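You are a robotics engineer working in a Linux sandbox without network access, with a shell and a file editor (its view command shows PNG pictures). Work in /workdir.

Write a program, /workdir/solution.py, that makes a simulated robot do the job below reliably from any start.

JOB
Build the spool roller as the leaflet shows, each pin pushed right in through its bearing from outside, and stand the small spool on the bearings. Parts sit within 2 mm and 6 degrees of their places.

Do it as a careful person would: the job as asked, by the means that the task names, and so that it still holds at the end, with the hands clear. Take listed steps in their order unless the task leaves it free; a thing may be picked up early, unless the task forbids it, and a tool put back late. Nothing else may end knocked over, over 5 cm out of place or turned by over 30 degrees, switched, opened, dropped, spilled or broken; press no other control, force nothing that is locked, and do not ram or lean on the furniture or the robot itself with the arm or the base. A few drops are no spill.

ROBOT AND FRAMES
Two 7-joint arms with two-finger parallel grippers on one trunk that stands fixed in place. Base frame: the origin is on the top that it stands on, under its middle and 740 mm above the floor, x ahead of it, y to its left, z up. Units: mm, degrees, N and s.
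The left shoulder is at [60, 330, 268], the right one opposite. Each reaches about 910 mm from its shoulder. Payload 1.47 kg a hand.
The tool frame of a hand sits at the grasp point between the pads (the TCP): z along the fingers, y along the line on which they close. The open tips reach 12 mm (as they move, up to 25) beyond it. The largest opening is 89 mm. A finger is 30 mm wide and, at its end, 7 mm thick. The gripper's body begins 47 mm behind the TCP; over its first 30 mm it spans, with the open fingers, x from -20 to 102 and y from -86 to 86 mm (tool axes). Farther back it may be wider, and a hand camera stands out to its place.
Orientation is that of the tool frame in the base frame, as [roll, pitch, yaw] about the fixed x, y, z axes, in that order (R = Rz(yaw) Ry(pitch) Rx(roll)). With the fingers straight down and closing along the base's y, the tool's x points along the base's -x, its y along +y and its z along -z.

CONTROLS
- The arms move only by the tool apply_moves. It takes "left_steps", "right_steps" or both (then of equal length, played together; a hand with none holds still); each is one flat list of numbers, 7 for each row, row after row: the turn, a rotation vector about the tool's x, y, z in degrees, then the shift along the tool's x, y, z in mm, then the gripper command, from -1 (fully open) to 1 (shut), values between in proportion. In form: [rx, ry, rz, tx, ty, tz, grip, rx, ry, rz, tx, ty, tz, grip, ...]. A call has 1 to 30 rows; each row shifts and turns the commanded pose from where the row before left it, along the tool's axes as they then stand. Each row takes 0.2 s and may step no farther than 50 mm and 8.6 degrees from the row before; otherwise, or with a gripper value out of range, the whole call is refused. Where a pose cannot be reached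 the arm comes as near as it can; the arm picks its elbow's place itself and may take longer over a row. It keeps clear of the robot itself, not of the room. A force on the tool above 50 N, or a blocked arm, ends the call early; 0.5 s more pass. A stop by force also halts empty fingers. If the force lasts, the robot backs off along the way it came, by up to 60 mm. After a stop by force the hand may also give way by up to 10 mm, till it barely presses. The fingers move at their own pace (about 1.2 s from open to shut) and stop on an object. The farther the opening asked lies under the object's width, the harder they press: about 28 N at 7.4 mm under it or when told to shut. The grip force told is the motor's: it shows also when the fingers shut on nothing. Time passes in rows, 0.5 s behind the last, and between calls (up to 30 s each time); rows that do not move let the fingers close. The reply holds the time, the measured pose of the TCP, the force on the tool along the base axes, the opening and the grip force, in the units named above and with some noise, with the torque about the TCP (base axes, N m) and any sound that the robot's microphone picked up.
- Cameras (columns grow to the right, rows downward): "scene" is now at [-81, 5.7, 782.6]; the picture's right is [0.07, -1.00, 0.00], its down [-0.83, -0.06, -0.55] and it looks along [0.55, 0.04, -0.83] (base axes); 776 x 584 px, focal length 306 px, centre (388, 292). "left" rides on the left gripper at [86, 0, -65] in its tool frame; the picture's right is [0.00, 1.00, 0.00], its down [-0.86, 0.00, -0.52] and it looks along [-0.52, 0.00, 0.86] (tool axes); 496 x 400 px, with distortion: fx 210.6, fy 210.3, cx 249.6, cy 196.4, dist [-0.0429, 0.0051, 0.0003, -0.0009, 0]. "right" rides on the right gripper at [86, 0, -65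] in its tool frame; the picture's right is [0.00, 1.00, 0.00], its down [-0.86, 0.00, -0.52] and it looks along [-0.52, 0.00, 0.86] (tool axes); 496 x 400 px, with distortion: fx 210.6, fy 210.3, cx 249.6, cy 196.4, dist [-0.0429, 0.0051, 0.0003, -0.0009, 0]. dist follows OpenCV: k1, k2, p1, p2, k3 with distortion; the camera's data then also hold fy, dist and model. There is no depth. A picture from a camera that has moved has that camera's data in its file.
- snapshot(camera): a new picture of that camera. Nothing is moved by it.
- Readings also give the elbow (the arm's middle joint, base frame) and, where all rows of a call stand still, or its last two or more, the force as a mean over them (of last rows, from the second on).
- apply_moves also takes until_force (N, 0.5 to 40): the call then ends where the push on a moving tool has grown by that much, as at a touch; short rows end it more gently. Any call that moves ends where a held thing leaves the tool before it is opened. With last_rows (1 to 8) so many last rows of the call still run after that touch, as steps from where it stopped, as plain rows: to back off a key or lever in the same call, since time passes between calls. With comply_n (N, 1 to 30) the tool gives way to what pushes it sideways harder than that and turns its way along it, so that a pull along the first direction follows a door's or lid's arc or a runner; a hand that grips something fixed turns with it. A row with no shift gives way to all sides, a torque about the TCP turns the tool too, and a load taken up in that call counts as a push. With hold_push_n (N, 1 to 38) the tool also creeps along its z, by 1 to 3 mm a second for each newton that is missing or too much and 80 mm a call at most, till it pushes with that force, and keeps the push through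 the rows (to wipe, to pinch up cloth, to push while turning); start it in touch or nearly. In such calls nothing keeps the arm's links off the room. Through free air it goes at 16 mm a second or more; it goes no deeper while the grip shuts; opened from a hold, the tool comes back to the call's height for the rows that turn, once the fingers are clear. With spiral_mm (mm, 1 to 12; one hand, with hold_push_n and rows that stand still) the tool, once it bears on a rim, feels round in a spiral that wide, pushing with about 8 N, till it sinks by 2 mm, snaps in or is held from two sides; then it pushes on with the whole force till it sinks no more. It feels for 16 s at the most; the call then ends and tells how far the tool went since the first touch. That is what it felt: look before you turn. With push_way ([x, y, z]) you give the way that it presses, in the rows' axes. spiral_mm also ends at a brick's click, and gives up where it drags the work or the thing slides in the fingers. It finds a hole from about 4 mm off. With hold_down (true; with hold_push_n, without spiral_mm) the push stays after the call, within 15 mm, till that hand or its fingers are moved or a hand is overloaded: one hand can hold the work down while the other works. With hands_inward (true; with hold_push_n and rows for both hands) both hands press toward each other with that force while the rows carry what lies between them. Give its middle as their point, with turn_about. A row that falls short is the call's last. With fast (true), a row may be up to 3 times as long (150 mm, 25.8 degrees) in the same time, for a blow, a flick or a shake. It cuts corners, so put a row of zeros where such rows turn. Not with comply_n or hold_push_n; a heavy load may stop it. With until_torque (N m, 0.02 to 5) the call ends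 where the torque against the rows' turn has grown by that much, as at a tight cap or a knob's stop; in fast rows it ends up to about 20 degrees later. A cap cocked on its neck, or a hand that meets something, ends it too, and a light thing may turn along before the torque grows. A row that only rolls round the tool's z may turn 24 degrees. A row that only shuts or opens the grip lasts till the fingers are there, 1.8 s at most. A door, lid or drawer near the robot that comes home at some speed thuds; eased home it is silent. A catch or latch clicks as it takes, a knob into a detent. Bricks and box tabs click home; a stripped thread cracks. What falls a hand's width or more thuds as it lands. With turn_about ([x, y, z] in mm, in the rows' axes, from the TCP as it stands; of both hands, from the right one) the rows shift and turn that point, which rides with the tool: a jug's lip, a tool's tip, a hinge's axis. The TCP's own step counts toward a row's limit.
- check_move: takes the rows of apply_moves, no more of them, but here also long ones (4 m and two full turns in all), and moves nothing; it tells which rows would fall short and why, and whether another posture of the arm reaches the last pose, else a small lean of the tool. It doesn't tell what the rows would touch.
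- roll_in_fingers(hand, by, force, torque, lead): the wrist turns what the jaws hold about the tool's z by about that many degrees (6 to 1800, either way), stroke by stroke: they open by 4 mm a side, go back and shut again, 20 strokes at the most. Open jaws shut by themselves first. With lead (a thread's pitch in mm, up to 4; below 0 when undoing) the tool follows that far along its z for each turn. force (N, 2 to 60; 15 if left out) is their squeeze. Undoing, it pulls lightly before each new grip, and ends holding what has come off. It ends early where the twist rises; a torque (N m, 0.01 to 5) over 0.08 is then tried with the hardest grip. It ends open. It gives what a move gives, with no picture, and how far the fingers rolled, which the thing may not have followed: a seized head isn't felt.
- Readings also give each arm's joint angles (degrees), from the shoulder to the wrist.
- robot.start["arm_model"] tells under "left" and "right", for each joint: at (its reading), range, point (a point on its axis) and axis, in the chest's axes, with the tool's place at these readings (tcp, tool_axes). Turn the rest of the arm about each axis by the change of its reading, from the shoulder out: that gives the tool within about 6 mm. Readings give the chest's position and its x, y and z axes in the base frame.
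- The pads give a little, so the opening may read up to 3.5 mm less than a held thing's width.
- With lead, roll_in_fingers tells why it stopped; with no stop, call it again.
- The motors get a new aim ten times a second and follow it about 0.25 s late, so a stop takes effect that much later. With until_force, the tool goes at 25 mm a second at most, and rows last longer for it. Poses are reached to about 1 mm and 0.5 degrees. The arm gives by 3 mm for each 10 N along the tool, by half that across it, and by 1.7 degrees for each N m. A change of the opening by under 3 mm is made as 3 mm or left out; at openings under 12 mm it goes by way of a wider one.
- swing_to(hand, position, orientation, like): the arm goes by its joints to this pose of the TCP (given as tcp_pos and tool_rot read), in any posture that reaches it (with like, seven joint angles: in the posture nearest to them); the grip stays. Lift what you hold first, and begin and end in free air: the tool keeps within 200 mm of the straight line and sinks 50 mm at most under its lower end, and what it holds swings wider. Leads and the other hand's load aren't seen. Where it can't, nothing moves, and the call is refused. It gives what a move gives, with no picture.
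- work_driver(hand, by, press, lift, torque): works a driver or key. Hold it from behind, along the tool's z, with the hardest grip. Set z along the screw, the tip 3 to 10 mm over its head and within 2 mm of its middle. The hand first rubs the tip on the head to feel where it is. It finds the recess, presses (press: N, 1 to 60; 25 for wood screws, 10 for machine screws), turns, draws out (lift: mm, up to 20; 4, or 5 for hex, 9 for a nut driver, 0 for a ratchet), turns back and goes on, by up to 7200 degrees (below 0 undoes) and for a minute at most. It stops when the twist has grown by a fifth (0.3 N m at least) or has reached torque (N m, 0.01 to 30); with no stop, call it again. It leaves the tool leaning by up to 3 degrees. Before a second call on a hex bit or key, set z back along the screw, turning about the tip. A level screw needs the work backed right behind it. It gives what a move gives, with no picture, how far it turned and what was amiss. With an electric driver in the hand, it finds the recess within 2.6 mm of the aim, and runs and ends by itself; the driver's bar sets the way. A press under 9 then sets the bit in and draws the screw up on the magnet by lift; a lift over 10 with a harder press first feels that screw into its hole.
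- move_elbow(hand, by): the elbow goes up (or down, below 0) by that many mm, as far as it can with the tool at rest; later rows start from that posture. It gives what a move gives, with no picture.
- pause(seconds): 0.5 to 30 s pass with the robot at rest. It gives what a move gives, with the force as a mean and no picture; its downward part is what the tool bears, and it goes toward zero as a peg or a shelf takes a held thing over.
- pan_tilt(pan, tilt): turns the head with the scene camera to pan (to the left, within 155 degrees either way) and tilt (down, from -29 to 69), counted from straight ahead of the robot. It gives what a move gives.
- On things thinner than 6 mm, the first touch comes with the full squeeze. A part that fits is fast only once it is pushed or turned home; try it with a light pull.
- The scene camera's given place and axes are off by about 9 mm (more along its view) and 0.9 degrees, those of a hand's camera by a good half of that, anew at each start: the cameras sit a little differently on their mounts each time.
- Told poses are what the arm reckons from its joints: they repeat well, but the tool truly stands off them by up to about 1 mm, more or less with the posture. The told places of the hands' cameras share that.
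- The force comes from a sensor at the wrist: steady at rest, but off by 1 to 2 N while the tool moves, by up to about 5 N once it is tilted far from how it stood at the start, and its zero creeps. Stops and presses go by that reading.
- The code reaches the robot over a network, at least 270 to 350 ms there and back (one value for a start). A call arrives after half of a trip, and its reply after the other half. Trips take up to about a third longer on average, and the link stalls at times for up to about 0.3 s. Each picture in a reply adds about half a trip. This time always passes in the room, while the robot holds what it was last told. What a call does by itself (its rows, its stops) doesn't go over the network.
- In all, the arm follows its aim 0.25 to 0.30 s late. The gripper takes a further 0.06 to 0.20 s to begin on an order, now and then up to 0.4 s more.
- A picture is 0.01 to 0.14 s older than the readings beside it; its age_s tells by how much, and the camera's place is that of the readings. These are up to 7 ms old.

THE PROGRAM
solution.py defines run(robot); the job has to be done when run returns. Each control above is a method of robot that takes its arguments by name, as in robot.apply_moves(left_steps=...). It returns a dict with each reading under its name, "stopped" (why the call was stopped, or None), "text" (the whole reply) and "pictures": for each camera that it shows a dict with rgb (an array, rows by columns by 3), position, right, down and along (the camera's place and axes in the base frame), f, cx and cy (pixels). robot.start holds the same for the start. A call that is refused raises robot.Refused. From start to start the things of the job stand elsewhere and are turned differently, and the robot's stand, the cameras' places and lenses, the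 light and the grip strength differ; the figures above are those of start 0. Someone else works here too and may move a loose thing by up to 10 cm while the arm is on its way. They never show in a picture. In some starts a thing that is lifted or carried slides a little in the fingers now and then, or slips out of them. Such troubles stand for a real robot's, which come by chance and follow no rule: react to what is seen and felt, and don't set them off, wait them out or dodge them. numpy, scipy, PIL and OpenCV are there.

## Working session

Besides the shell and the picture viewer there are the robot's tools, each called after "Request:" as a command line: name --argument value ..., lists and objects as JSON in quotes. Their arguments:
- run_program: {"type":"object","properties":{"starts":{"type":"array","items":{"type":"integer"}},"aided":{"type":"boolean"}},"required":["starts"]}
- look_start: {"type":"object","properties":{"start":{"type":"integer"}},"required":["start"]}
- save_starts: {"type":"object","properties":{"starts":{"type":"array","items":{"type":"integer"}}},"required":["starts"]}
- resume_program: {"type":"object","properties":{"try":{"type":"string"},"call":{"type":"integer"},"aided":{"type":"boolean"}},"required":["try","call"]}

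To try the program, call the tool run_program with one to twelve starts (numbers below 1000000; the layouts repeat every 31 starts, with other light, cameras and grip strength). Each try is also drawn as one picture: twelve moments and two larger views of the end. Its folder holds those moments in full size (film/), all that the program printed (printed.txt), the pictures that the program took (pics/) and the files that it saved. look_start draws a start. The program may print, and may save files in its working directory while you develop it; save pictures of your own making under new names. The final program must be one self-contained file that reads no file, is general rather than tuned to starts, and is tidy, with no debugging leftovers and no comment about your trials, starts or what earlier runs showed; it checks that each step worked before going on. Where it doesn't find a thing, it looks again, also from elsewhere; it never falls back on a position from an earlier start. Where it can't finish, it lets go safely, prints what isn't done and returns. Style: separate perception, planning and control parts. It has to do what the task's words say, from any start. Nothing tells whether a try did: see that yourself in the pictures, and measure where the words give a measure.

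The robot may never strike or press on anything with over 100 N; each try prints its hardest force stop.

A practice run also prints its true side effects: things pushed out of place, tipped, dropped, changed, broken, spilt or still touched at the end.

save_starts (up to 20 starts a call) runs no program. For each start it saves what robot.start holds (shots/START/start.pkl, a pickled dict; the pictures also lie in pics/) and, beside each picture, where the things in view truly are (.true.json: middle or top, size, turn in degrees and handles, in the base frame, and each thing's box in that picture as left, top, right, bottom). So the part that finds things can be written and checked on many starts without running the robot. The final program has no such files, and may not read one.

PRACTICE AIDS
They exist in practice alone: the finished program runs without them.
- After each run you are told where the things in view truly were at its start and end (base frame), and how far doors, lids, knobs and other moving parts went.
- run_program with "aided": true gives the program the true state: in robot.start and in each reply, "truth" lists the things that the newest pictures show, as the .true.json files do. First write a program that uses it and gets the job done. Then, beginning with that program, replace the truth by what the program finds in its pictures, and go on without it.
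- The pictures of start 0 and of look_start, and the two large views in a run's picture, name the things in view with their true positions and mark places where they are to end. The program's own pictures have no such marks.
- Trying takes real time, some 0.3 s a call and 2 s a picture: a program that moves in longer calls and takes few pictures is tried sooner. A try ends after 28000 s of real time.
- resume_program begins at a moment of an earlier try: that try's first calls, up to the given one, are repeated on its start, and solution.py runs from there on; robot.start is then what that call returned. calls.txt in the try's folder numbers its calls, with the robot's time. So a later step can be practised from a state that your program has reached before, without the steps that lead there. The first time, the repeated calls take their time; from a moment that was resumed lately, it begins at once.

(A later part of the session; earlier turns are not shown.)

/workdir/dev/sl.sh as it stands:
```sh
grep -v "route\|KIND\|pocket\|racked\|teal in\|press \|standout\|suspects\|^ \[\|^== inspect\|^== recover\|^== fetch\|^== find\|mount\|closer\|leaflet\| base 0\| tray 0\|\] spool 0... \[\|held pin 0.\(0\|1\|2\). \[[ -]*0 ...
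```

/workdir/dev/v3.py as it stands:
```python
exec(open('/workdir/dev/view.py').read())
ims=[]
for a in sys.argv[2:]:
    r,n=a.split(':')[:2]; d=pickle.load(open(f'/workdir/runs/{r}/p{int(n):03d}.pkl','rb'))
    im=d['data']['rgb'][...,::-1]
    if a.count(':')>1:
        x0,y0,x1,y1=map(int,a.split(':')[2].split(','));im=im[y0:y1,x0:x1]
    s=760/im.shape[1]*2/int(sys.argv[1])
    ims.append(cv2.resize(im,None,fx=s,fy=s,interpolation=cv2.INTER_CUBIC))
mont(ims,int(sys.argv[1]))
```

Request:
run_program --starts '[200,25,5,9,21,30]' --aided true

```text
start 200: the program ran to its end; ended at 2825 s after 1551 calls; force stops 0; side effects: none; picture: runs/055_start200/film.png
truly, at the start (base frame, mm): roller base middle [475.0, 36.0, 22.0], turned 49.0 degrees; skate bearing middle [142.0, -144.0, 21.0], turned 44.0 degrees; axle pin middle [207.0, -212.0, 11.0], turned 44.0 degrees; skate bearing middle [182.0, -105.0, 21.0], turned 44.0 degrees; axle pin middle [248.0, -174.0, 11.0], turned 44.0 degrees; skate bearing middle [222.0, -66.0, 21.0], turned 44.0 degrees; axle pin middle [281.0, -128.0, 11.0], turned 44.0 degrees; skate bearing middle [263.0, -28.0, 21.0], turned 44.0 degrees; axle pin middle [322.0, -89.0, 11.0], turned 44.0 degrees; small spool middle [631.0, 261.0, 76.0], turned 70.0 degrees; leaflet middle [219.0, 239.0, 133.0], turned 54.0 degrees; small spool tray middle [631.0, 261.0, 8.0], turned 70.0 degrees; roller parts tray middle [237.0, -122.0, 9.0], turned 44.0 degrees
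truly, at the end (base frame, mm): roller base middle [477.0, 35.0, 22.0], turned 0.0 degrees; skate bearing middle [517.0, 56.0, 25.0], turned 180.0 degrees; axle pin middle [437.0, 63.0, 26.0], turned 0.0 degrees; skate bearing middle [517.0, 15.0, 26.0], turned 180.0 degrees; axle pin middle [437.0, 7.0, 26.0], turned 180.0 degrees; skate bearing middle [437.0, 56.0, 26.0], turned 0.0 degrees; axle pin middle [517.0, 7.0, 26.0], turned 180.0 degrees; skate bearing middle [437.0, 15.0, 26.0], turned 180.0 degrees; axle pin middle [483.0, 33.0, 16.0], turned 67.0 degrees; small spool middle [631.0, 261.0, 76.0], turned 70.0 degrees; small spool tray middle [631.0, 261.0, 8.0], turned 70.0 degrees; leaflet middle [219.0, 239.0, 133.0], turned 54.0 degrees
truly, parts that move: label printer lid turns from 0 (shut) to 92 (open) degrees: -0 at the start, -0 to -0 on the way, -0 at the end
[call 55]    heard 55 heard: thud
[call 56] Setback injected drop mid BEARING [312.  -6. 149.]
[call 56] Setback: the right hand has lost what it held.
[call 241] Setback: the fingers had no room at the bearing.
[call 422] Setback: the fingers had no room at the bearing.
[call 581] Setback: the fingers had no room at the bearing.
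[call 996]    stop 996 stopped in row 5 (left hand): the held thing left the tool; the commanded pose is now the measured one
[call 996] Setback: the left hand did not get there: stopped in row 5 (left hand): the held thing left the tool; the commanded pose is now th
[call 1112] Setback injected drop low PIN [515. -51.  75.]
[call 1112] Setback: the right hand has lost what it held.
[call 1270]    heard 1270 heard: thud
[call 1271] Setback injected drop mid PIN [481.  44. 138.]
[call 1271] Setback: the left hand has lost what it held.
[call 1307] Setback: the fingers had no room at the pin.
[call 1342] Setback: the fingers had no room at the pin.
[call 1377] Setback: the fingers had no room at the pin.
[call 1412] Setback: the fingers had no room at the pin.
[call 1491] Not done: a pin lies where the fingers cannot get at it. 0 bearings, 1 pins and the spool are not in place.

start 25: the program ran to its end; ended at 900 s after 480 calls; force stops 0; side effects: none; picture: runs/055_start25/film.png
truly, at the start (base frame, mm): roller base middle [517.0, 155.0, 22.0], turned 97.0 degrees; skate bearing middle [401.0, -197.0, 21.0], turned 86.0 degrees; axle pin middle [495.0, -204.0, 11.0], turned 86.0 degrees; skate bearing middle [405.0, -141.0, 21.0], turned 86.0 degrees; axle pin middle [499.0, -148.0, 11.0], turned 86.0 degrees; skate bearing middle [408.0, -85.0, 21.0], turned 86.0 degrees; axle pin middle [493.0, -91.0, 11.0], turned 86.0 degrees; skate bearing middle [412.0, -30.0, 21.0], turned 86.0 degrees; axle pin middle [497.0, -35.0, 11.0], turned 86.0 degrees; small spool middle [478.0, 419.0, 76.0], turned 114.0 degrees; leaflet middle [229.0, 141.0, 133.0], turned 92.0 degrees; roller parts tray middle [456.0, -117.0, 9.0], turned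 86.0 degrees; small spool tray middle [478.0, 419.0, 8.0], turned 114.0 degrees
truly, at the end (base frame, mm): roller base middle [525.0, 169.0, 22.0], turned 150.0 degrees; skate bearing middle [570.0, 167.0, 25.0], turned 151.0 degrees; skate bearing middle [501.0, 207.0, 25.0], turned -31.0 degrees; axle pin middle [505.0, 213.0, 26.0], turned 150.0 degrees; axle pin middle [574.0, 173.0, 26.0], turned -30.0 degrees; small spool middle [525.0, 169.0, 96.0], turned 150.0 degrees; small spool tray middle [478.0, 420.0, 8.0], turned 113.0 degrees; roller parts tray middle [456.0, -117.0, 9.0], turned 86.0 degrees
[call 57] Setback injected drop above BEARING [473. 156. 102.]
[call 57] Setback: the right hand has lost what it held.
[call 144] Setback injected drop low BEARING [563. 154.  82.]
[call 144] Setback: the right hand has lost what it held.
[call 200]    stop 200 stopped in row 3 (right hand): the arm was blocked; the commanded pose is now the measured one
[call 368] Setback injected drop above PIN [596. 208.  97.]
[call 368] Setback: the left hand has lost what it held.

start 5: the program ran to its end; ended at 1079 s after 574 calls; force stops 0; side effects: none; picture: runs/055_start5/film.png
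truly, at the start (base frame, mm): roller base middle [472.0, -70.0, 22.0], turned 87.0 degrees; skate bearing middle [400.0, -406.0, 21.0], turned 90.0 degrees; axle pin middle [495.0, -405.0, 11.0], turned 90.0 degrees; skate bearing middle [399.0, -350.0, 21.0], turned 90.0 degrees; axle pin middle [494.0, -349.0, 11.0], turned 90.0 degrees; skate bearing middle [399.0, -294.0, 21.0], turned 90.0 degrees; axle pin middle [484.0, -294.0, 11.0], turned 90.0 degrees; skate bearing middle [398.0, -238.0, 21.0], turned 90.0 degrees; axle pin middle [483.0, -238.0, 11.0], turned 90.0 degrees; small spool middle [474.0, 215.0, 76.0], turned 54.0 degrees; roller parts tray middle [449.0, -322.0, 9.0], turned 90.0 degrees; leaflet middle [181.0, -31.0, 133.0], turned 90.0 degrees; small spool tray middle [474.0, 215.0, 8.0], turned 54.0 degrees
truly, at the end (base frame, mm): roller base middle [540.0, -92.0, 22.0], turned -176.0 degrees; skate bearing middle [502.0, -116.0, 25.0], turned 4.0 degrees; axle pin middle [578.0, -61.0, 26.0], turned 4.0 degrees; skate bearing middle [498.0, -74.0, 25.0], turned -176.0 degrees; axle pin middle [498.0, -66.0, 26.0], turned 4.0 degrees; skate bearing middle [581.0, -110.0, 26.0], turned -176.0 degrees; axle pin middle [502.0, -124.0, 26.0], turned -176.0 degrees; skate bearing middle [578.0, -69.0, 26.0], turned -176.0 degrees; axle pin middle [582.0, -118.0, 26.0], turned 4.0 degrees; small spool middle [540.0, -92.0, 96.0], turned 4.0 degrees; roller parts tray middle [449.0, -322.0, 9.0], turned 90.0 degrees; small spool tray middle [475.0, 215.0, 8.0], turned 54.0 degrees
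[call 34] Setback: the left camera does not show the fingers well.
[call 171] Setback injected drop above BEARING [579. -94. 103.]
[call 171] Setback: the right hand has lost what it held.
[call 277] Setback injected drop above PIN [ 580. -157.   95.]
[call 277] Setback: the right hand has lost what it held.
[call 404] Setback injected drop low PIN [ 504. -162.   75.]
[call 404] Setback: the right hand has lost what it held.

start 9: the program ran to its end; ended at 1097 s after 551 calls; force stops 0; side effects: none; picture: runs/055_start9/film.png
truly, at the start (base frame, mm): roller base middle [411.0, 70.0, 22.0], turned 68.0 degrees; skate bearing middle [144.0, -151.0, 21.0], turned 38.0 degrees; axle pin middle [203.0, -226.0, 11.0], turned 38.0 degrees; skate bearing middle [188.0, -117.0, 21.0], turned 38.0 degrees; axle pin middle [247.0, -192.0, 11.0], turned 38.0 degrees; skate bearing middle [232.0, -82.0, 21.0], turned 38.0 degrees; axle pin middle [284.0, -149.0, 11.0], turned 38.0 degrees; skate bearing middle [276.0, -48.0, 21.0], turned 38.0 degrees; axle pin middle [329.0, -115.0, 11.0], turned 38.0 degrees; small spool middle [661.0, 231.0, 76.0], turned 35.0 degrees; leaflet middle [274.0, 238.0, 133.0], turned 78.0 degrees; roller parts tray middle [241.0, -139.0, 9.0], turned 38.0 degrees; small spool tray middle [661.0, 231.0, 8.0], turned 35.0 degrees
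truly, at the end (base frame, mm): roller base middle [472.0, 34.0, 22.0], turned 4.0 degrees; skate bearing middle [511.0, 58.0, 25.0], turned -176.0 degrees; axle pin middle [373.0, 200.0, 7.0], turned 162.0 degrees; skate bearing middle [514.0, 17.0, 26.0], turned -176.0 degrees; axle pin middle [246.0, -192.0, 11.0], turned 38.0 degrees; skate bearing middle [431.0, 52.0, 25.0], turned -176.0 degrees; axle pin middle [434.0, 4.0, 26.0], turned 4.0 degrees; skate bearing middle [434.0, 11.0, 26.0], turned 4.0 degrees; axle pin middle [514.0, 9.0, 26.0], turned 4.0 degrees; small spool middle [661.0, 231.0, 76.0], turned 35.0 degrees; leaflet middle [274.0, 238.0, 133.0], turned 78.0 degrees; small spool tray middle [661.0, 231.0, 8.0], turned 35.0 degrees
[call 53]    stop 53 stopped in row 5 (right hand): the held thing left the tool; the commanded pose is now the measured one
[call 53] Setback: the right hand did not get there: stopped in row 5 (right hand): the held thing left the tool; the commanded pose is now 
[call 302] Setback injected drop above PIN [426. 113.  96.]
[call 302] Setback: the left hand has lost what it held.
[call 353]    heard 353 heard: thud
[call 354] Setback injected drop mid PIN [413. 104. 132.]
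[call 354] Setback: the left hand has lost what it held.
[call 389] Setback: the right arm finds no way to where it is needed.
[call 428] Setback: the right arm finds no way to where it is needed.
[call 467] Setback: the right arm finds no way to where it is needed.
[call 506] Setback: the right arm finds no way to where it is needed.
[call 545] Not done: a pin lies where the fingers cannot get at it. 0 bearings, 2 pins and the spool are not in place.

start 21: the program ran to its end; ended at 1143 s after 619 calls; force stops 1, the hardest at 50 N; side effects: none; picture: runs/055_start21/film.png
truly, at the start (base frame, mm): roller base middle [513.0, -58.0, 22.0], turned 69.0 degrees; skate bearing middle [399.0, -402.0, 21.0], turned 92.0 degrees; axle pin middle [494.0, -399.0, 11.0], turned 92.0 degrees; skate bearing middle [397.0, -346.0, 21.0], turned 92.0 degrees; axle pin middle [492.0, -343.0, 11.0], turned 92.0 degrees; skate bearing middle [395.0, -290.0, 21.0], turned 92.0 degrees; axle pin middle [480.0, -287.0, 11.0], turned 92.0 degrees; skate bearing middle [393.0, -234.0, 21.0], turned 92.0 degrees; axle pin middle [478.0, -231.0, 11.0], turned 92.0 degrees; small spool middle [462.0, 244.0, 76.0], turned 111.0 degrees; leaflet middle [194.0, -47.0, 133.0], turned 96.0 degrees; roller parts tray middle [446.0, -317.0, 9.0], turned 92.0 degrees; small spool tray middle [462.0, 244.0, 8.0], turned 111.0 degrees
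truly, at the end (base frame, mm): roller base middle [545.0, -67.0, 22.0], turned 179.0 degrees; skate bearing middle [504.0, -87.0, 26.0], turned -1.0 degrees; axle pin middle [585.0, -38.0, 26.0], turned -1.0 degrees; skate bearing middle [505.0, -46.0, 26.0], turned -1.0 degrees; axle pin middle [505.0, -38.0, 26.0], turned -1.0 degrees; skate bearing middle [584.0, -89.0, 25.0], turned 179.0 degrees; axle pin middle [504.0, -94.0, 26.0], turned -1.0 degrees; skate bearing middle [585.0, -46.0, 25.0], turned 179.0 degrees; axle pin middle [584.0, -97.0, 26.0], turned -1.0 degrees; small spool middle [545.0, -67.0, 96.0], turned -1.0 degrees; roller parts tray middle [446.0, -317.0, 9.0], turned 92.0 degrees; small spool tray middle [463.0, 245.0, 8.0], turned 111.0 degrees
[call 148]    heard 148 heard: thud
[call 149] Setback injected drop mid BEARING [ 456. -342.  147.]
[call 149] Setback: the right hand has lost what it held.
[call 202] Setback injected drop above BEARING [374.  35.  87.]
[call 202] Setback: the right hand has lost what it held.
[call 251]    heard 251 heard: thud
[call 252] Setback injected drop lift BEARING [374.  18. 125.]
[call 252] Setback: the right hand has lost what it held.
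[call 518] Setback: the pin is not where it was.
[call 585]    stop 585 stopped in row 3 (right hand): the force on the tool passed its limit at 50 N (the readings are from after the stop); the commande

start 30: the program ran to its end; ended at 1082 s after 572 calls; force stops 0; side effects: none; picture: runs/055_start30/film.png
truly, at the start (base frame, mm): roller base middle [488.0, -36.0, 22.0], turned 102.0 degrees; skate bearing middle [420.0, -391.0, 21.0], turned 95.0 degrees; axle pin middle [515.0, -383.0, 11.0], turned 95.0 degrees; skate bearing middle [415.0, -335.0, 21.0], turned 95.0 degrees; axle pin middle [510.0, -327.0, 11.0], turned 95.0 degrees; skate bearing middle [411.0, -279.0, 21.0], turned 95.0 degrees; axle pin middle [496.0, -272.0, 11.0], turned 95.0 degrees; skate bearing middle [406.0, -224.0, 21.0], turned 95.0 degrees; axle pin middle [491.0, -217.0, 11.0], turned 95.0 degrees; small spool middle [458.0, 224.0, 76.0], turned 55.0 degrees; leaflet middle [201.0, -14.0, 133.0], turned 91.0 degrees; roller parts tray middle [463.0, -303.0, 9.0], turned 95.0 degrees; small spool tray middle [458.0, 224.0, 8.0], turned 55.0 degrees
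truly, at the end (base frame, mm): roller base middle [516.0, -67.0, 22.0], turned 2.0 degrees; skate bearing middle [477.0, -90.0, 25.0], turned 3.0 degrees; axle pin middle [555.0, -38.0, 26.0], turned -178.0 degrees; skate bearing middle [475.0, -48.0, 26.0], turned 2.0 degrees; axle pin middle [475.0, -41.0, 26.0], turned -178.0 degrees; skate bearing middle [557.0, -87.0, 26.0], turned -178.0 degrees; axle pin middle [477.0, -97.0, 26.0], turned 2.0 degrees; skate bearing middle [555.0, -45.0, 25.0], turned -178.0 degrees; axle pin middle [557.0, -94.0, 26.0], turned 2.0 degrees; small spool middle [516.0, -68.0, 96.0], turned 2.0 degrees; small spool tray middle [457.0, 224.0, 8.0], turned 55.0 degrees; roller parts tray middle [463.0, -303.0, 9.0], turned 95.0 degrees
[call 83] Setback injected drop lift BEARING [ 410. -280.  102.]
[call 83] Setback: the right hand has lost what it held.
[call 199]    heard 199 heard: thud
[call 200] Setback injected drop mid PIN [ 488. -227.  136.]
[call 200] Setback: the right hand has lost what it held.
[call 341] Setback injected drop low PIN [ 560. -145.   75.]
[call 341] Setback: the right hand has lost what it held.
```

```bash
cd /workdir; sh dev/sl.sh 055_start9 | tail -42; echo; sh dev/sl.sh 055_start200 | awk '/drop mid PIN/{f=1} f' | head -60
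```

```text
 [p81] go 30.00 0
 [p82] go 30.00 0
 [p83] go 30.00 0
 [p84] go 0.94 0
 [p85] go 10.60 0
 [p86] stray 0.85 0.88
 measured [ 374.7 204.6 7.4 -107.3 0. ] truth [([373.0, 200.0, 7.0], 162.0, 90)]
 [p86] holds 0
 [p86] strokes 784
Setback: the right arm finds no way to where it is needed.
== survey [] t 916.4 call 469
 [p86] go 30.00 0
 [p87] go 30.00 0
 [p88] go 30.00 0
 [p89] go 30.00 0
 [p90] go 30.00 0
 [p91] go 30.00 0
 [p92] go 30.00 0
 [p93] go 30.00 0
 [p94] go 1.10 0
 [p95] go 10.76 0
 [p96] stray 0.87 0.87
 measured [ 374.8 204.7 7.4 -107.5 0. ] truth [([373.0, 200.0, 7.0], 162.0, 90)]
 [p96] holds 0
 [p96] strokes 784
Setback: the right arm finds no way to where it is needed.
== survey [] t 1003.4 call 508
 [p96] go 30.00 0
 [p97] go 30.00 0
 [p98] go 30.00 0
 [p99] go 30.00 0
 [p100] go 30.00 0
 [p101] go 30.00 0
 [p102] go 30.00 0
 [p103] go 30.00 0
 [p104] go 0.86 0
 [p105] go 10.51 0
 [p106] stray 0.89 0.86
 measured [ 374.9 204.7 9. -107.5 0. ] truth [([373.0, 200.0, 7.0], 162.0, 90)]
 [p106] holds 0
Not done: a pin lies where the fingers cannot get at it. 0 bearings, 2 pins and the spool are not in place.
 [p106] go 30.00 0

Setback injected drop mid PIN [481. 44. 138.]
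Setback: the left hand has lost what it held.
 [p248] go 24.59 0
 [p248] go 30.00 0
 [p249] go 30.00 0
 [p250] go 30.00 0
 [p251] go 30.00 0
 [p252] go 30.00 0
 [p253] go 30.00 0
 [p254] go 30.00 0
 [p255] go 30.00 0
 [p256] go 30.00 0
 [p257] stray 0.76 0.85
 measured [477.8 33.5 16.4 -24. 0. ] truth [([482.0, 32.0, 16.0], 66.0, 90)]
 [p257] holds 0
 [p257] strokes 0
Setback: the fingers had no room at the pin.
 [p257] go 30.00 0
 [p258] go 30.00 0
 [p259] go 30.00 0
 [p260] go 30.00 0
 [p261] go 30.00 0
 [p262] go 30.00 0
 [p263] go 30.00 0
 [p264] go 30.00 0
 [p265] go 30.00 0
 [p266] stray 0.87 0.84
 measured [477.8 33.4 16.4 -23.9 0. ] truth [([482.0, 32.0, 16.0], 66.0, 90)]
 [p266] holds 0
 [p266] strokes 0
Setback: the fingers had no room at the pin.
 [p266] go 30.00 0
 [p267] go 30.00 0
 [p268] go 30.00 0
 [p269] go 30.00 0
 [p270] go 30.00 0
 [p271] go 30.00 0
 [p272] go 30.00 0
 [p273] go 30.00 0
 [p274] go 30.00 0
 [p275] stray 0.85 0.83
 measured [477.9 33.6 16.4 -23.7 0. ] truth [([482.0, 32.0, 16.0], 66.0, 90)]
 [p275] holds 0
 [p275] strokes 0
Setback: the fingers had no room at the pin.
 [p275] go 30.00 0
 [p276] go 30.00 0
 [p277] go 30.00 0
 [p278] go 30.00 0
 [p279] go 30.00 0
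 [p280] go 30.00 0
 [p281] go 30.00 0
 [p282] go 30.00 0
 [p283] go 30.00 0
 [p284] stray 0.84 0.82
 measured [477.7 33.7 16.4 -23.7 0. ] truth [([482.0, 32.0, 16.0], 66.0, 90)]
 [p284] holds 0
 [p284] strokes 0
Setback: the fingers had no room at the pin.
 [p284] go 30.00 0
```

```bash
cd /workdir; sed -n 1,366p src/e_plan.py
```

```text
# ======================================================================================
# Planning: postures and routes
# ======================================================================================

ELBOWS = np.array([0, 45, -45, 90, -90, 150, -150])
AMPLE_ROOM = 30.0
# A way through free air: the lifts at its start and its end, the joints above its end, and the room that it has.
Route = namedtuple('Route', 'up down joints room')


class Block:
    """An obstacle: a box, or a drum about its y axis."""

    def __init__(self, pose, half, drum=False):
        self.inverse, self.half, self.drum = inv(pose), np.array(half, float), drum

    def distance(self, points):
        x, y, z = np.moveaxis(abs(moved(self.inverse, points)), -1, 0)
        local = np.stack([np.hypot(x, z), y, 0 * z] if self.drum else [x, y, z], -1)
        return norm(np.maximum(local - self.half, 0), axis=-1)


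class Balls:
    """An obstacle made of balls: the other arm."""

    def __init__(self, centres, radii):
        self.centres, self.radii = centres, radii

    def distance(self, points):
        return (norm(points[..., None, :] - self.centres, axis=-1) - self.radii).min(-1)


def column(x, y, radius, height):
    return Block(shift(x, y) @ turn('x', 90), (radius, height, 0), drum=True)


def is_spool(load):
    return load is not None and load[0] is SPOOL


def hand_balls(opening, load=None):
    """Balls (x, y, z, radius) that wrap a hand and its load, in its tool frame."""
    fingers = [(0, side * (opening / 2 + out), z, radius) for side in (-1, 1)
               for out, z, radius in ((3, 8, 17), (10, -20, 21))]
    links = [(0, side * (opening / 4 + 40), -55, 25) for side in (-1, 1)]
    body = [(0, -18, -85, 38), (0, 18, -85, 38), (0, 0, -120, 45), (0, 0, -160, 45), (0, 0, -205, 48),
            (0, 0, -247, 52)]
    camera = [(80, 0, -70, 32), (50, 0, -105, 32)]
    held = [] if load is None else [(*load[1][:3, 3], SPOOL_RADIUS + 3 if is_spool(load) else SHAFT_LENGTH)]
    return np.array(fingers + links + body + camera + held, float)


class Chain:
    """An arm's kinematics; all methods work on many postures at once."""

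    def __init__(self, start, side):
        model = start['arm_model'][side]
        chest = frame(start['chest position'], np.array(start['chest axes']).T)
        self.outward = 1 if side == 'left' else -1
        self.zero, self.limits = np.array(model['at']), np.array(model['range'])
        self.points, self.axes = moved(chest, model['point']), unit(np.array(model['axis']) @ chest[:3, :3].T)
        self.tool = chest @ frame(model['tcp'], Rotation.from_matrix(np.array(model['tool_axes']).T).as_matrix())
        self.pedestal = column(*self.points[0, :2], 63, self.points[0, 2] + 30)

    def forward(self, joints):
        """The tool's poses, and each joint's point and axis."""
        angles, link, points, axes = np.radians(joints - self.zero), np.eye(4)[None], [], []
        for point, axis, angle in zip(self.points, self.axes, angles.T[:, :, None, None]):
            cross, step = np.cross(np.eye(3), axis), np.tile(np.eye(4), (len(joints), 1, 1))
            step[:, :3, :3] += np.sin(angle) * cross + (1 - np.cos(angle)) * (cross @ cross)
            step[:, :3, 3] = point - step[:, :3, :3] @ point
            link = link @ step
            points.append(link[:, :3, :3] @ point + link[:, :3, 3])
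            axes.append(link[:, :3, :3] @ axis)
        return link @ self.tool, np.stack(points, 1), np.stack(axes, 1)

    def solve(self, goals, joints, elbows=None):
        """Postures for the goals near the given ones, nan for none; elbows sets how far out the elbow stands."""
        joints, lever = np.array(joints, float), 200.0
        outward = unit(np.cross((0, 0, self.outward), goals[:, :3, 3] - self.points[0]))
        for _ in range(18):
            tool, points, axes = self.forward(joints)
            spin = np.cross(tool[:, :3, :3], goals[:, :3, :3], axis=1).sum(2) / 2
            error = np.c_[goals[:, :3, 3] - tool[:, :3, 3], lever * spin]
            slopes = np.dstack([np.cross(axes, tool[:, None, :3, 3] - points), lever * axes])
            if elbows is not None:
                sideways = (np.cross(axes, points[:, 3:4] - points) * outward[:, None]).sum(2) * (np.arange(7) < 3)
                error = np.c_[error, elbows - ((points[:, 3] - points[:, 0]) * outward).sum(1)]
                slopes = np.dstack([slopes, sideways])
            step = np.linalg.solve(slopes @ slopes.swapaxes(1, 2) + 50 * np.eye(7), slopes @ error[..., None])[..., 0]
            joints += np.degrees(step * np.minimum(1, 0.35 / (abs(step).max(1, keepdims=True) + 1e-9)))
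        return np.where(norm(error[:, :6], axis=1, keepdims=True) < 1, joints, np.nan)

    def postures(self, goals, elbows):
        """Elbow-up postures for the goals."""
        way = goals[:, :3, 3] - self.points[0]
        azimuth = np.degrees(np.arctan2(way[:, 1], way[:, 0]))
        roll = np.degrees(np.arctan2(goals[:, 1, 0], goals[:, 0, 0])) - azimuth
        seeds, swivels = np.tile([0.0, 0, 0, 120, 0, 60, 0], (len(goals), 1)), 50 * np.tanh(elbows / 60)
        seeds[:, 0], seeds[:, 1] = -self.outward * azimuth - swivels, 10 + abs(elbows) / 5
        seeds[:, 2], seeds[:, 6] = swivels, self.outward * roll
        return wrap(self.solve(goals, seeds, elbows) - self.limits.mean(1)) + self.limits.mean(1)

    def balls(self, joints, hand):
        """Centres and radii of the balls that wrap the arm; those of the hand come first."""
        tool, points, axes = self.forward(joints)
        shoulder, elbow, wrist = points[:, 0], points[:, 3], points[:, 5]
        upward, inward = unit(points[:, 2] - shoulder), -self.outward * axes[:, 1]
        upper = ((0, 77, 62), (50, 80, 61), (100, 70, 60), (150, 35, 58), (200, 0, 55))
        limb = [(shoulder + along * upward + aside * inward, radius) for along, aside, radius in upper]
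        limb += [(elbow + share * (wrist - elbow), 70 - 15 * share) for share in np.linspace(0, 1, 5)]
        centres = hand[:, :3] @ tool[:, :3, :3].swapaxes(1, 2) + tool[:, None, :3, 3]
        return (np.concatenate([centres, np.stack([centre for centre, _ in limb], 1)], 1),
                np.r_[hand[:, 3], [radius for _, radius in limb]])

    def room(self, joints, hand, blocks, leaving=False):
        """How far postures keep from obstacles, the table, the arm's pedestal, the joints' limits and the full stretch.

        When leaving the first posture, a part of the limb that comes no nearer than it is there has room enough."""
        centres, radii = self.balls(joints, hand)
        gaps = np.array([block.distance(centres) - radii for block in blocks])
        if leaving:
            limb = gaps[..., len(hand):]
            limb[limb > limb[:, :1] - 2] = AMPLE_ROOM
        own = (self.pedestal.distance(centres) - radii)[:, :len(hand)].min(1)
        height = (centres[..., 2] - radii)[:, len(hand):].min(1) - TAB_TOP
        limits = 2.5 * np.minimum(joints - self.limits[:, 0], self.limits[:, 1] - joints).min(1)
        shoulder, elbow, wrist = self.forward(joints)[1].swapaxes(0, 1)[[0, 3, 5]]
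        slack = norm(elbow - shoulder, axis=1) + norm(wrist - elbow, axis=1) - norm(wrist - shoulder, axis=1)
        return np.nan_to_num(np.min([gaps.min((0, 2)), height, own, limits, slack], 0), nan=-1000)

    def rate(self, paths, hand, blocks):
        """For each path of tool poses and each place of the elbow: the merit, and the postures along it."""
        goals, elbows = np.repeat(paths, len(ELBOWS), 0).swapaxes(0, 1), np.tile(ELBOWS, len(paths))
        postures = [self.postures(goals[0], elbows)]
        for goal in goals[1:]:
            postures.append(self.solve(goal, postures[-1]))
        room = np.min([self.room(joints, hand, blocks) for joints in postures], 0)
        merits = np.minimum(room, AMPLE_ROOM) - abs(elbows) / 30 - np.nan_to_num(postures[0][:, 2] / 45) ** 2
        return merits.reshape(len(paths), -1), np.stack(postures, 1).reshape(len(paths), len(ELBOWS), -1, 7)

    def route(self, start, end, hand, blocks):
        """The best way from one posture to another: straight up, over by the joints, straight down."""
        lifts = np.array([0, 40, 90, 150, 220, 300])
        above = [self.solve(np.array([shift(z=lift) @ self.forward(joints[None])[0][0] for lift in lifts]),
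                            np.tile(joints, (len(lifts), 1))) for joints in (start, end)]
        routes = []
        for (up, first), (down, last) in itertools.product(zip(lifts, above[0]), zip(lifts, above[1])):
            room = self.room(np.linspace(first, last, 24), hand, blocks, leaving=True).min()
            routes.append(Route(up, down, last, min(room, AMPLE_ROOM)))
        return max(routes, key=lambda route: (route.room > 0, route.room - (route.up + route.down) / 60))


# ======================================================================================
# Planning: where the hands and the base go
# ======================================================================================

def corner_grip(lean):
    """A hand that leans about the line on which it closes, with the lower corner of its pads at the origin."""
    return turn('y', lean) @ FINGERS_DOWN @ shift(-np.sign(lean) * FINGER_HALF_WIDTH, 0, -PAD_REACH)


# The tool's pose in the frame of the thing that it grips.
BASE_GRIP, BASE_GRIP_WIDTH = shift(z=42) @ FINGERS_DOWN, 62.0
BEARING_GRIP = shift(z=26.5) @ FINGERS_DOWN
PIN_GRIP = upright(-17, 0, 180, 19.4) @ FINGERS_DOWN
SPOOL_GRIP = shift(z=47) @ FINGERS_DOWN
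# One finger in the hub and one on the rim: takes the spool when it has fallen over.
HUB_GRIP, HUB_GRIP_WIDTH = shift(0, 19, 45) @ turn('x', 90), 49.0
# Across a bearing's rim with the corners of the pads: takes it when it lies flat, and still lets it into a fork.
RIM_GRIP = shift(0, -2.3, -1) @ turn('x', -90) @ turn('z', 90) @ corner_grip(-68)
FINGER_PLAYS = (8, 4)    # how much wider than a stray part the fingers open
SEARCH_OPENING = 60.0
# The edge of the shut finger tips that does the pressing, in the tool frame.
PRESS_EDGE = shift(-FINGER_HALF_WIDTH, 0, 24.7)
PRESS_LEAN, BACKING_LEAN = 15, 22
# At its work pose the base has its y side +1 toward the left arm and -1 toward the right one.
OWN_SIDE = {'left': 1, 'right': -1}
BASE_SWEEP, STIFF_LEVER, PARK_HEIGHT = 84.0, 520.0, 340.0
MAST = column(-10, 0, 40, 800)


def both_ways(tool):
    return [tool, tool @ turn('z', 180)]


def view_pose(target, yaw, height):
    """A tool pose from which the hand's camera has a place on the table well in view."""
    return upright(*target[:2], yaw, height) @ shift(-30) @ FINGERS_DOWN


def slant_view(target, yaw):
    """A tool pose from which the hand's camera looks slantwise at a place on the table, from near by."""
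    return upright(*target[:2], yaw, 85) @ shift(20) @ FINGERS_DOWN


def press_pose(base, fork, distance, lean):
    """Shut fingers on a fork's axle line, that far outside its face, with the hand leaning outward."""
    edge = base @ pin_seat(fork) @ shift(-distance)
    return edge @ turn('z', 180) @ turn('y', lean) @ FINGERS_DOWN @ inv(PRESS_EDGE)


# A way to take a thing: its pose, the tool's pose in it, its width there, and whether it can be fitted like that.
Hold = namedtuple('Hold', 'place grip width fits cost', defaults=(True, 0.0))


def clearing_holds(place, stations, width):
    """Holds from above, with the pads' ends or corners, across those stations of a part whose y axis lies level."""
    grips = [(shift(x, 0, z) @ FINGERS_DOWN, abs(x) / 6 + 1.5 * z) for x in (0, 7, -7, 12, -12) for z in (0, 4)]
    grips = [(grip @ shift(z=-PAD_REACH), cost) for grip, cost in grips]
    grips += [(corner_grip(lean), 2) for lean in (20, -20, 40, -40)]
    levelled = [upright(*at[:2, 3], heading(at @ turn('z', 90)) - 90, at[2, 3] - 2.3)
                for at in stations if abs(at[2, 1]) < 0.2]
    return [Hold(place, inv(place) @ at @ grip, width, False, cost) for at in levelled for grip, cost in grips]


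def bearing_holds(pose):
    spun = [pose @ turn('y', spin) for spin in range(0, 360, 15)]
    grips = [(shift(x, 0, z) @ BEARING_GRIP, BEARING_WIDTH, abs(x) / 3 + z)
             for x, z in ((0, 0), (7, 0), (-7, 0), (0, 2.5))] + [(RIM_GRIP, 2 * BEARING_RADIUS, 3)]
    holds = [Hold(place, grip, width, True, cost)
             for at in spun for place in both_ways(at) for grip, width, cost in grips]
    return holds + clearing_holds(pose, [at @ turn('z', 90) for at in spun], 2 * BEARING_RADIUS)


def pin_holds(pose):
    holds = [Hold(pose, shift(x, 0, z) @ PIN_GRIP, HEAD_WIDTH, True, abs(x) / 2 + z)
             for x in (0, 6, -3) for z in (0, 2.5)]
    on_head, on_shaft = (clearing_holds(pose, [pose @ shift(x) @ turn('x', roll) for roll in range(0, 360, 30)], width)
                         for x, width in ((-HEAD_LENGTH / 2, HEAD_WIDTH), (10, SHAFT_WIDTH)))
    head, pads = Block(pose @ shift(-HEAD_LENGTH / 2), (7, 7.5, 7.5)), finger_shape(SHAFT_WIDTH).wire(14)
    return holds + on_head + [hold for hold in on_shaft if head.distance(moved(hold.place @ hold.grip, pads)).min() > 1]


def hub_holds(pose):
    return [Hold(face @ turn('y', spin), grip, HUB_GRIP_WIDTH, False)
            for face in both_ways(pose) for spin in range(0, 360, 20) for grip in both_ways(HUB_GRIP)]


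def laid_down(tool, load):
    """The tool's pose that sets its load down at the origin: the spool upright, a pin not steep, else as it lay."""
    shape, held = load
    if shape is SPOOL:
        return spool_stance(90) @ inv(held)
    rise = np.degrees(np.arcsin((tool @ held)[2, 0])) if shape is PIN else 0.0
    if abs(rise) > 25:
        tool = max((tool @ turn('y', lean) for lean in (45, -45)),
                   key=lambda leaned: leaned[2, 0] * 0.01 - abs((leaned @ held)[2, 0]))
    lowest = min(shape.lowest(tool @ held), finger_shape(HEAD_WIDTH).lowest(tool) - 0.5)
    return shift(*-(tool @ held)[:2, 3], -lowest) @ tool


class Planner:
    """Chooses postures and places that keep clear of what is on the bench."""

    def __init__(self, start, bench):
        self.chains, self.bench = {side: Chain(start, side) for side in OWN_SIDE}, bench

    def obstacles(self, spool=True):
        """The tall things; the spool is left out for the hand that takes it."""
        bench, blocks = self.bench, [MAST]
        if bench.leaflet is not None:
            blocks.append(Block(bench.leaflet @ shift(0, -20.4, 132) @ turn('x', 60.8), (210, 151, 3)))
            blocks.append(Block(bench.leaflet @ shift(0, 65, 115) @ turn('x', 104), (142, 119, 3)))
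        if bench.spool is not None and spool:
            blocks.append(Block(bench.spool, (SPOOL_RADIUS, SPOOL_WIDTH / 2, 0), drum=True))
        return blocks

    def rate(self, side, paths, opening, load=None, among=None):
        """Merits and postures for each path and each place of the elbow."""
        blocks = self.obstacles(not is_spool(load)) if among is None else among
        return self.chains[side].rate(paths, hand_balls(opening, load), blocks)

    def best_side(self, paths, opening, sides=('right', 'left'), among=None):
        """The arm that suits any of these paths best, the first one preferred, and its merit."""
        merits = [self.rate(side, paths, opening, among=among)[0].max() for side in sides]
        best = int(np.argmax(merits - 12 * np.arange(len(sides))))
        return sides[best], merits[best]

    def body(self, side, postures, opening, load):
        """An arm in all these postures, as an obstacle."""
        centres, radii = self.chains[side].balls(postures, hand_balls(opening, load))
        return Balls(centres.reshape(-1, 3), np.tile(radii, len(postures)))

    def room(self, side, joints, opening, load, block):
        return self.chains[side].room(joints[None], hand_balls(opening, load), [block])[0]

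    def route(self, side, start, end, opening, load, shunned=()):
        """The way over the low things, and round the tall ones and any more obstacles."""
        blocks = [*self.obstacles(not is_spool(load)), Block(np.eye(4), (2000, 2000, TAB_TOP)), *shunned]
        return self.chains[side].route(start, end, hand_balls(opening, load), blocks)

    def clutter(self):
        """The low things that may stand in the fingers' way: the floors, and what rises from them."""
        bench = self.bench
        tray, base = bench.tray, bench.base
        walls = [Block(tray @ shift(y=side * 98), (130, 2, TRAY_RIM)) for side in (-1, 1)]
        walls += [Block(tray @ shift(side * 128), (2, 100, TRAY_RIM)) for side in (-1, 1)]
        walls += [Block(tray @ pocket @ shift(z=-13.3), (14.5, 7, 10)) for pocket in POCKETS]
        walls += [Block(tray @ rest @ shift(14, 0, -7.5), (2.5, 5, 4)) for rest in RESTS]
        walls += [Block(base @ shift(x * FORK_X, y * SLOT_Y), (13, 12, CHEEK_TOP)) for x, y in FORKS]
        walls += [Block(base @ shift(y=side * 27.8), (12, 3.3, TAB_TOP)) for side in (-1, 1)]
        walls += [Block(pose, (BEARING_RADIUS, BEARING_WIDTH / 2, 0), drum=True) for pose in bench.placed(BEARINGS)]
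        walls += [Block(pose @ shift(x), half) for pose in bench.placed(PINS)
                  for x, half in ((-7, (7, 7.5, 7.5)), (12, (12, 4, 4)))]
        return [Block(pose, half) for pose, *half in bench.floors()], walls

    def rate_holds(self, holds, play, fumbled):
        """Those holds that have room for fingers opened by so much more than the part, as (score, hold) pairs."""
        floors, walls = self.clutter()
        fingers = {width: np.vstack([gripper_screen(opening, 0).wire(14) for opening in (width, width + play)])
                   for width in {hold.width for hold in holds}}
        rated = []
        for hold in holds:
            tool, body = hold.place @ hold.grip, hand_balls(hold.width + play)[4:]
            lean = np.degrees(np.arccos(np.clip(-tool[2, 2], -1, 1)))
            if lean > 70:
                continue
            points, centres = moved(tool, fingers[hold.width]), moved(tool, body[:, :3])
            room = min(3, *(5 * floor.distance(points).min() for floor in floors),
                       *(wall.distance(points).min() for wall in walls),
                       *((wall.distance(centres) - body[:, 3]).min() for wall in walls))
            misses = sum(apart(tool, other) < 5 and norm(rotation_vector(inv(tool) @ other)) < 20 for other in fumbled)
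            if room > 0.3:
                rated.append((4 * room + 20 * (hold.fits and room > 1.2) - hold.cost - lean / 15 - 15 * misses, hold))
        return rated

    def pick_hold(self, holds, bonuses, fumbled, among=None):
        """The arm, the hold and the opening that suit a stray part best, or None; each arm has its bonus."""
        choices = []
        for play in FINGER_PLAYS:
            rated = self.rate_holds(holds, play, fumbled)
            paths = [[shift(z=height) @ hold.place @ hold.grip for height in (50, 0)] for _, hold in rated]
            for side, bonus in bonuses.items() if rated else ():
                merits = self.rate(side, paths, max(30, holds[0].width + play), among=among)[0].max(1)
                choices += [(score + min(merit, 12) + bonus + 2 * play, side, hold, hold.width + play)
                            for (score, hold), merit in zip(rated, merits) if merit > 0]
        best = max(choices, key=lambda choice: choice[0], default=None)
        LOG('holds', len(choices), *((best[0], best[1], best[2].grip, *best[2][2:], best[3]) if best else ()))
        return best and best[1:]

    def pick_stroke(self, shape, pose):
        """The tool's poses at both ends of a stroke of the shut fingers that pushes a part into the open; or None."""
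        floors, walls = self.clutter()
        ground, *_, level = self.bench.floor_at(pose[:3, 3])
        top, tips, strokes = -shape.lowest(turn('x', 180) @ pose), gripper_screen(0, 0).wire(10), []
        for yaw in heading(ground) + np.arange(0, 360, 45):
            way = upright(*pose[:2, 3], yaw)
            course = moved(way, [(x, 0, pose[2, 3]) for x in range(0, 41, 4)])
            gaps = np.min([wall.distance(course) for wall in walls], 0)
            behind = -shape.lowest(turn('y', -90) @ inv(way) @ pose)
            for aside, z, (spin, half) in itertools.product(range(-3, 4), np.linspace(level + 1.5, top - 3, 7),
                                                            ((0, 15), (90, 7)) if gaps.min() > 3 else ()):
                tools = [way @ upright(x - behind - half, aside, spin, z + tip_reach(0)) @ FINGERS_DOWN
                         for x in range(-4, 41, 11)]
                points = np.vstack([moved(tool, tips) for tool in tools])
                room = min(block.distance(points).min() for block in floors + walls)
                if room > 0.6:
                    strokes.append((4 * min(room, 2) + min(gaps[-1], 25) / 2 - z / 2 - abs(aside) / 2, tools[::4]))
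        LOG('strokes', len(strokes))
        return max(strokes, key=lambda stroke: stroke[0])[1] if strokes else None

    def lookouts(self, near):
        """Places from which to search the table, those near a given one first."""
```

```bash
cd /workdir; python dev/v3.py 4 055_start9:81 055_start9:83 055_start9:85 055_start9:86 055_start200:254 055_start200:255 055_start200:256 055_start200:257; sed -n 366,447p src/e_plan.py; sed -n 1,46p src/b_models.py; sed -n 61,133p src/b_models.py
```

```text
        """Places from which to search the table, those near a given one first."""
        grid = np.array([(x, y, 0.0) for x in range(150, 800, 150) for y in range(-600, 601, 150)])
        grid = grid[self.bench.inside_table(grid) > 70]
        return [near, near, *sorted(grid, key=lambda place: norm((place - near)[:2]))]

    def places_to_lay(self, side, tool, load):
        """Tool poses that lay a part taken at this pose where it has room and can be taken anew, the best first."""
        grid = np.array([(x, y, 0.0) for x in range(200, 720, 35) for y in range(-560, 561, 35)])
        grid = grid[abs(norm((grid - self.chains[side].points[0])[:, :2], axis=1) - 470) < 230]
        from_base, from_old = norm(grid - self.bench.base[:3, 3], axis=1), norm(grid - tool[:3, 3], axis=1)
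        scores = np.minimum(np.min([self.free_floor(grid), from_base - BASE_SWEEP - 20, from_old], 0), 70)
        scores -= from_base / 20
        spots = list(itertools.product(np.argsort(-scores)[:40], range(0, 360, 45)))
        places, laid = [upright(*grid[k, :2], yaw) for k, yaw in spots], laid_down(tool, load)
        if load[0] is PIN:
            anew, arms = upright(0, 0, heading(laid @ load[1]), HEAD_WIDTH / 2) @ PIN_GRIP, np.min
        elif load[0] is BEARING:
            anew, arms = shift(z=BEARING_WIDTH / 2) @ turn('x', 90) @ RIM_GRIP, np.max
        else:
            anew, arms = spool_stance(90) @ SPOOL_GRIP, np.max
        paths, among = [[place @ anew] for place in places], self.obstacles(not is_spool(load))
        taking = arms([self.rate(arm, paths, 30, among=among)[0].max(1) for arm in OWN_SIDE], 0)
        laying = self.rate(side, [[place @ laid] for place in places], 30, load)[0].max(1)
        order = np.argsort(-scores[[k for k, _ in spots]] - np.clip(taking, -40, 15) - np.minimum(laying, 15))
        return [places[k] @ laid for k in order[:15]]

    def pick_pin(self, pins, needed):
        """The arm and the pin's index that go best together; arms whose side needs a pin come first."""
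        paths = [[shift(z=height) @ pin @ PIN_GRIP for height in (65, 0)] for pin in pins.values()]
        merits = {side: self.rate(side, paths, 30)[0].max(1) for side in OWN_SIDE}
        choices = [(min(merits[side][k], 15) + 10 * (side in needed) + 2 * (side == 'right')
                    - np.clip(merits[other][k], 0, 15) / 10, side, index)
                   for side, other in itertools.permutations(OWN_SIDE) for k, index in enumerate(pins)]
        return max(choices)[1:]

    def free_floor(self, places):
        """How far places on the table lie from the trays, the leaflet's foot and the table's edge."""
        bench = self.bench
        flats = ((bench.leaflet, (210, 97, 200)), (bench.tray, (130, 100, 200)), (bench.spool_tray, (100, 80, 200)))
        gaps = [Block(pose, half).distance(places) for pose, half in flats if pose is not None]
        return np.min(gaps + [bench.inside_table(places)], 0)

    def rate_work_poses(self, bases):
        """How much room both hands have to set and press the pins, and the base to be turned round.

        An arm presses the more weakly, the farther from its shoulder the pins' lines pass; that counts against it."""
        merits, levers = [self.free_floor(np.array(bases)[:, :3, 3]) - BASE_SWEEP + 10], []
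        for side, y in OWN_SIDE.items():
            levers.append(FORK_X - (inv(bases) @ np.r_[self.chains[side].points[0], 1])[:, 0])
            for x in (-1, 1):
                paths = [[shift(z=height) @ press_pose(base, (x, y), 28, PRESS_LEAN) for height in (50, 0)]
                         + [base @ pin_seat((x, y)) @ shift(-32) @ PIN_GRIP] for base in bases]
                merits.append(self.rate(side, paths, 15)[0].max(1))
        return np.min(merits, 0) - np.maximum(np.max(levers, 0) - STIFF_LEVER, 0) / 6

    def work_pose(self, base):
        """The nearest good place to build the roller, with the pins' axes running from arm to arm."""
        steps = [(x, y) for x, y in itertools.product(range(-60, 61, 30), range(-75, 76, 25)) if np.hypot(x, y) < 80]
        poses = [upright(base[0, 3] + x, base[1, 3] + y, yaw) for x, y in steps for yaw in range(-45, 46, 15)]
        merits = self.rate_work_poses(poses)
        costs = np.array([apart(pose, base) / 12 + abs(heading(pose)) / 10 for pose in poses])
        best = int(np.argmax(merits - costs))
        return poses[best], merits[best]

    def finger_views(self, side):
        """Tool poses in which a hand's camera sees the fingers against the table or a tray, away from the spool."""
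        bench = self.bench
        grid = np.array([(x, OWN_SIDE[side] * y, 0.0) for x in range(400, 641, 40) for y in range(-100, 401, 50)])
        scores = np.min([bench.inside_table(grid), Block(bench.leaflet, (210, 97, 0)).distance(grid),
                         norm(grid - bench.spool[:3, 3], axis=1) - 130], 0)
        return [upright(*grid[k, :2], yaw, 130) @ shift(60) @ turn('y', -45) @ FINGERS_DOWN
                for k, yaw in zip(np.argsort(-scores), OWN_SIDE[side] * np.array([-30, 0, -60, -15, -45, 15, -75, 30]))]

    def park_poses(self, side, shunned=()):
        """Places high up where a hand leaves the base and the scene camera's view free, and what to keep from."""
        poses = [shift(x, OWN_SIDE[side] * y, PARK_HEIGHT + z) @ FINGERS_DOWN
                 for z in (0, 80) for y in (380, 300, 460) for x in (440, 540)]
        blocks = [*self.obstacles(), *shunned]
        if self.bench.base is not None:
            blocks.append(column(*self.bench.base[:2, 3], 150, 480))
        merits = self.rate(side, [[pose] for pose in poses], FULL_OPENING, among=blocks)[0].max(1)
        return [pose for pose, merit in zip(poses, merits) if merit > merits.max() - 8], blocks
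# ======================================================================================
# Part models
# ======================================================================================
# Roller base: origin on the table under its middle, x along its length, y along the pins.
FORK_X, SLOT_Y, FORK_FACE_Y = 40.0, 21.0, 33.0
PLATE_TOP, AXLE_Z, CHEEK_TOP, TAB_TOP = 9.0, 26.0, 33.8, 44.0
FORKS = list(itertools.product((-1, 1), (-1, 1)))
# Bearing: origin in its middle, y along its axis.
BEARING_RADIUS, BEARING_WIDTH, BEARING_REST_Z = 11.0, 7.0, 21.0
# Pin: origin on its axis where head and shaft meet, x toward the tip.
HEAD_LENGTH, HEAD_WIDTH, SHAFT_LENGTH, SHAFT_WIDTH, PIN_REST_Z = 14.0, 15.0, 24.0, 7.6, 11.5
# Spool: origin in its middle, y along its axis.
SPOOL_RADIUS, SPOOL_WIDTH, SPOOL_REST_Z = 70.0, 46.0, 75.5
SPOOL_SEATED_Z = AXLE_Z + np.sqrt((SPOOL_RADIUS + BEARING_RADIUS) ** 2 - FORK_X ** 2)
# Parts tray: origin on the table under its middle, x along the rows, y toward the bearings' pockets.
TRAY_FLOOR, TRAY_RIM = 4.0, 9.0
POCKETS = [shift(x, 50, BEARING_REST_Z) for x in (84, 28, -28, -84)]
RESTS = [upright(x, -40, 90 * np.sign(x), PIN_REST_Z) for x in (84, 28, -28, -84)]
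# Gripper, in the tool frame.
FULL_OPENING, FINGER_HALF_WIDTH, PAD_REACH = 89.0, 15.0, 23.5
CAMERA_MOUNT = frame((86, 0, -65), Rotation.from_euler('xyz', (-31.15, 0, 90), degrees=True).as_matrix())


def base_shape():
    plate = [point for k, (sx, sy) in enumerate(((1, 1), (-1, 1), (-1, -1), (1, -1)))
             for point in arc(sx * 62.8, sy * 30.8, 12.2, 90 * k, 90 * k + 90, 6)]
    shape = Shape().prism(plate, 2, 6.2, 7.0, 'b')
    cheek = ([(27.2, 7), (52.85, 7)] + arc(48.85, CHEEK_TOP - 4, 4, 0, 90, 5)
             + arc(31.2, CHEEK_TOP - 4, 4, 90, 180, 5))
    for sx, sy in FORKS:
        mirror = (sx, sy, 1)
        shape.prism(cheek, 1, 9, 17, mirror=mirror).prism(cheek, 1, 25.1, 32.9, mirror=mirror)
        shape.prism(rectangle((27.2, 52.85), (7, 22.9)), 1, 16.5, 25.6, 's', mirror)
    tab = [(24.6, 7), (31.05, 7), (31.05, TAB_TOP), (28.8, TAB_TOP), (24.6, 36.2)]
    for sy in (-1, 1):
        shape.prism(tab, 0, -12, 12, mirror=(1, sy, 1))
    return shape


def bearing_shape():
    shape = Shape().prism(circle(0, 0, BEARING_RADIUS, 32), 1, -BEARING_WIDTH / 2, BEARING_WIDTH / 2)
    for side, seal_rim in itertools.product((-1, 1), (6.0, 9.6)):
        shape.mark(ring(circle(0, 0, seal_rim, 24), 1, side * BEARING_WIDTH / 2), (0, side, 0))
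    return shape



def spool_shape():
    shape = Shape().prism(circle(0, 0, 58.4, 48), 1, -18.7, 18.7)
    for side in (-1, 1):
        shape.prism(circle(0, 0, SPOOL_RADIUS, 60), 1, side * 19, side * SPOOL_WIDTH / 2)
    return shape


def tray_shape():
    shape = Shape().box((-130, 130), (-100, 100), (0, TRAY_FLOOR), '')
    for side in (-1, 1):
        shape.box((-130, 130), (side * 96, side * 100), (0, TRAY_RIM), 'ab')
        shape.box((side * 126, side * 130), (-100, 100), (0, TRAY_RIM), 'ab')
    return shape.mark(ring(rectangle((-125.8, 125.8), (-95.8, 95.8)), 2, TRAY_FLOOR), (0, 0, 1))


def leaflet_shape():
    shape = Shape().prism([(-96.5, 0), (-92, 0), (55, 263), (52, 265)], 0, -210, 210)
    shape.box((-210, 210), (-94, 96.5), (0, 2), 'b')
    for x in (-140, 140):
        shape.prism([(-93, 0), (96, 0), (15, 235)], 0, x - 1, x + 1, '')
    return shape


def tip_reach(opening):
    """How far the finger tips reach beyond the TCP; they swing on links as they open."""
    return -31.3 + float(np.sqrt(54.85 ** 2 - (opening / 2 - 8.9) ** 2))


def finger_shape(opening):
    inner, tip, shape = opening / 2 + 0.2, tip_reach(opening), Shape()
    for side in (-1, 1):
        shape.box((-14.75, 14.75), (side * inner, side * (inner + 7)), (tip - 32, tip), 'bs')
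        shape.box((-7.8, 7.8), (side * (inner + 6), side * (inner + 13.6)), (tip - 32, tip - 10.4), 'bs')
    return shape


def gripper_screen(opening, margin):
    """All of the gripper that stands in its own camera's view, grown by a margin."""
    inner, tip, shape = opening / 2 - margin, tip_reach(opening) + margin, Shape()
    for side in (-1, 1):
        shape.box((-15 - margin, 15 + margin), (side * inner, side * (inner + 7 + 2 * margin)), (-60, tip))
        shape.box((-8 - margin, 8 + margin), (side * inner, side * (inner + 14 + 2 * margin)), (-60, tip - 10))
    links = [(side * (inner + out), z) for side, order in ((1, 1), (-1, -1))
             for out, z in ((20, tip - 38), (50, -44), (50, -62))[::order]]
    return shape.prism(links, 0, -16, 16).box((-40, 40), (-52, 52), (-62, -43))


BASE, BEARING, PIN, SPOOL = base_shape(), bearing_shape(), pin_shape(), spool_shape()
TRAY, LEAFLET, POCKETED_BEARING = tray_shape(), leaflet_shape(), pocketed_bearing_shape()
FORK_BLOCK = Shape().box((-53, 53), (-FORK_FACE_Y, FORK_FACE_Y), (PLATE_TOP, CHEEK_TOP))


def spool_stance(tilt):
    """The spool on the table at the origin, with its axis that far off the vertical."""
    pose = turn('x', 90 - tilt)
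    return shift(z=-SPOOL.lowest(pose)) @ pose


def stands(spool):
    return abs(spool[2, 1]) < 0.1


def bearing_seat(fork):
    """A bearing's place in a fork, in the base's frame."""
    return shift(fork[0] * FORK_X, fork[1] * SLOT_Y, AXLE_Z)


def pin_seat(fork):
    """A pin's place in a fork, in the base's frame."""
    return upright(fork[0] * FORK_X, fork[1] * FORK_FACE_Y, -90 * fork[1], AXLE_Z)
```

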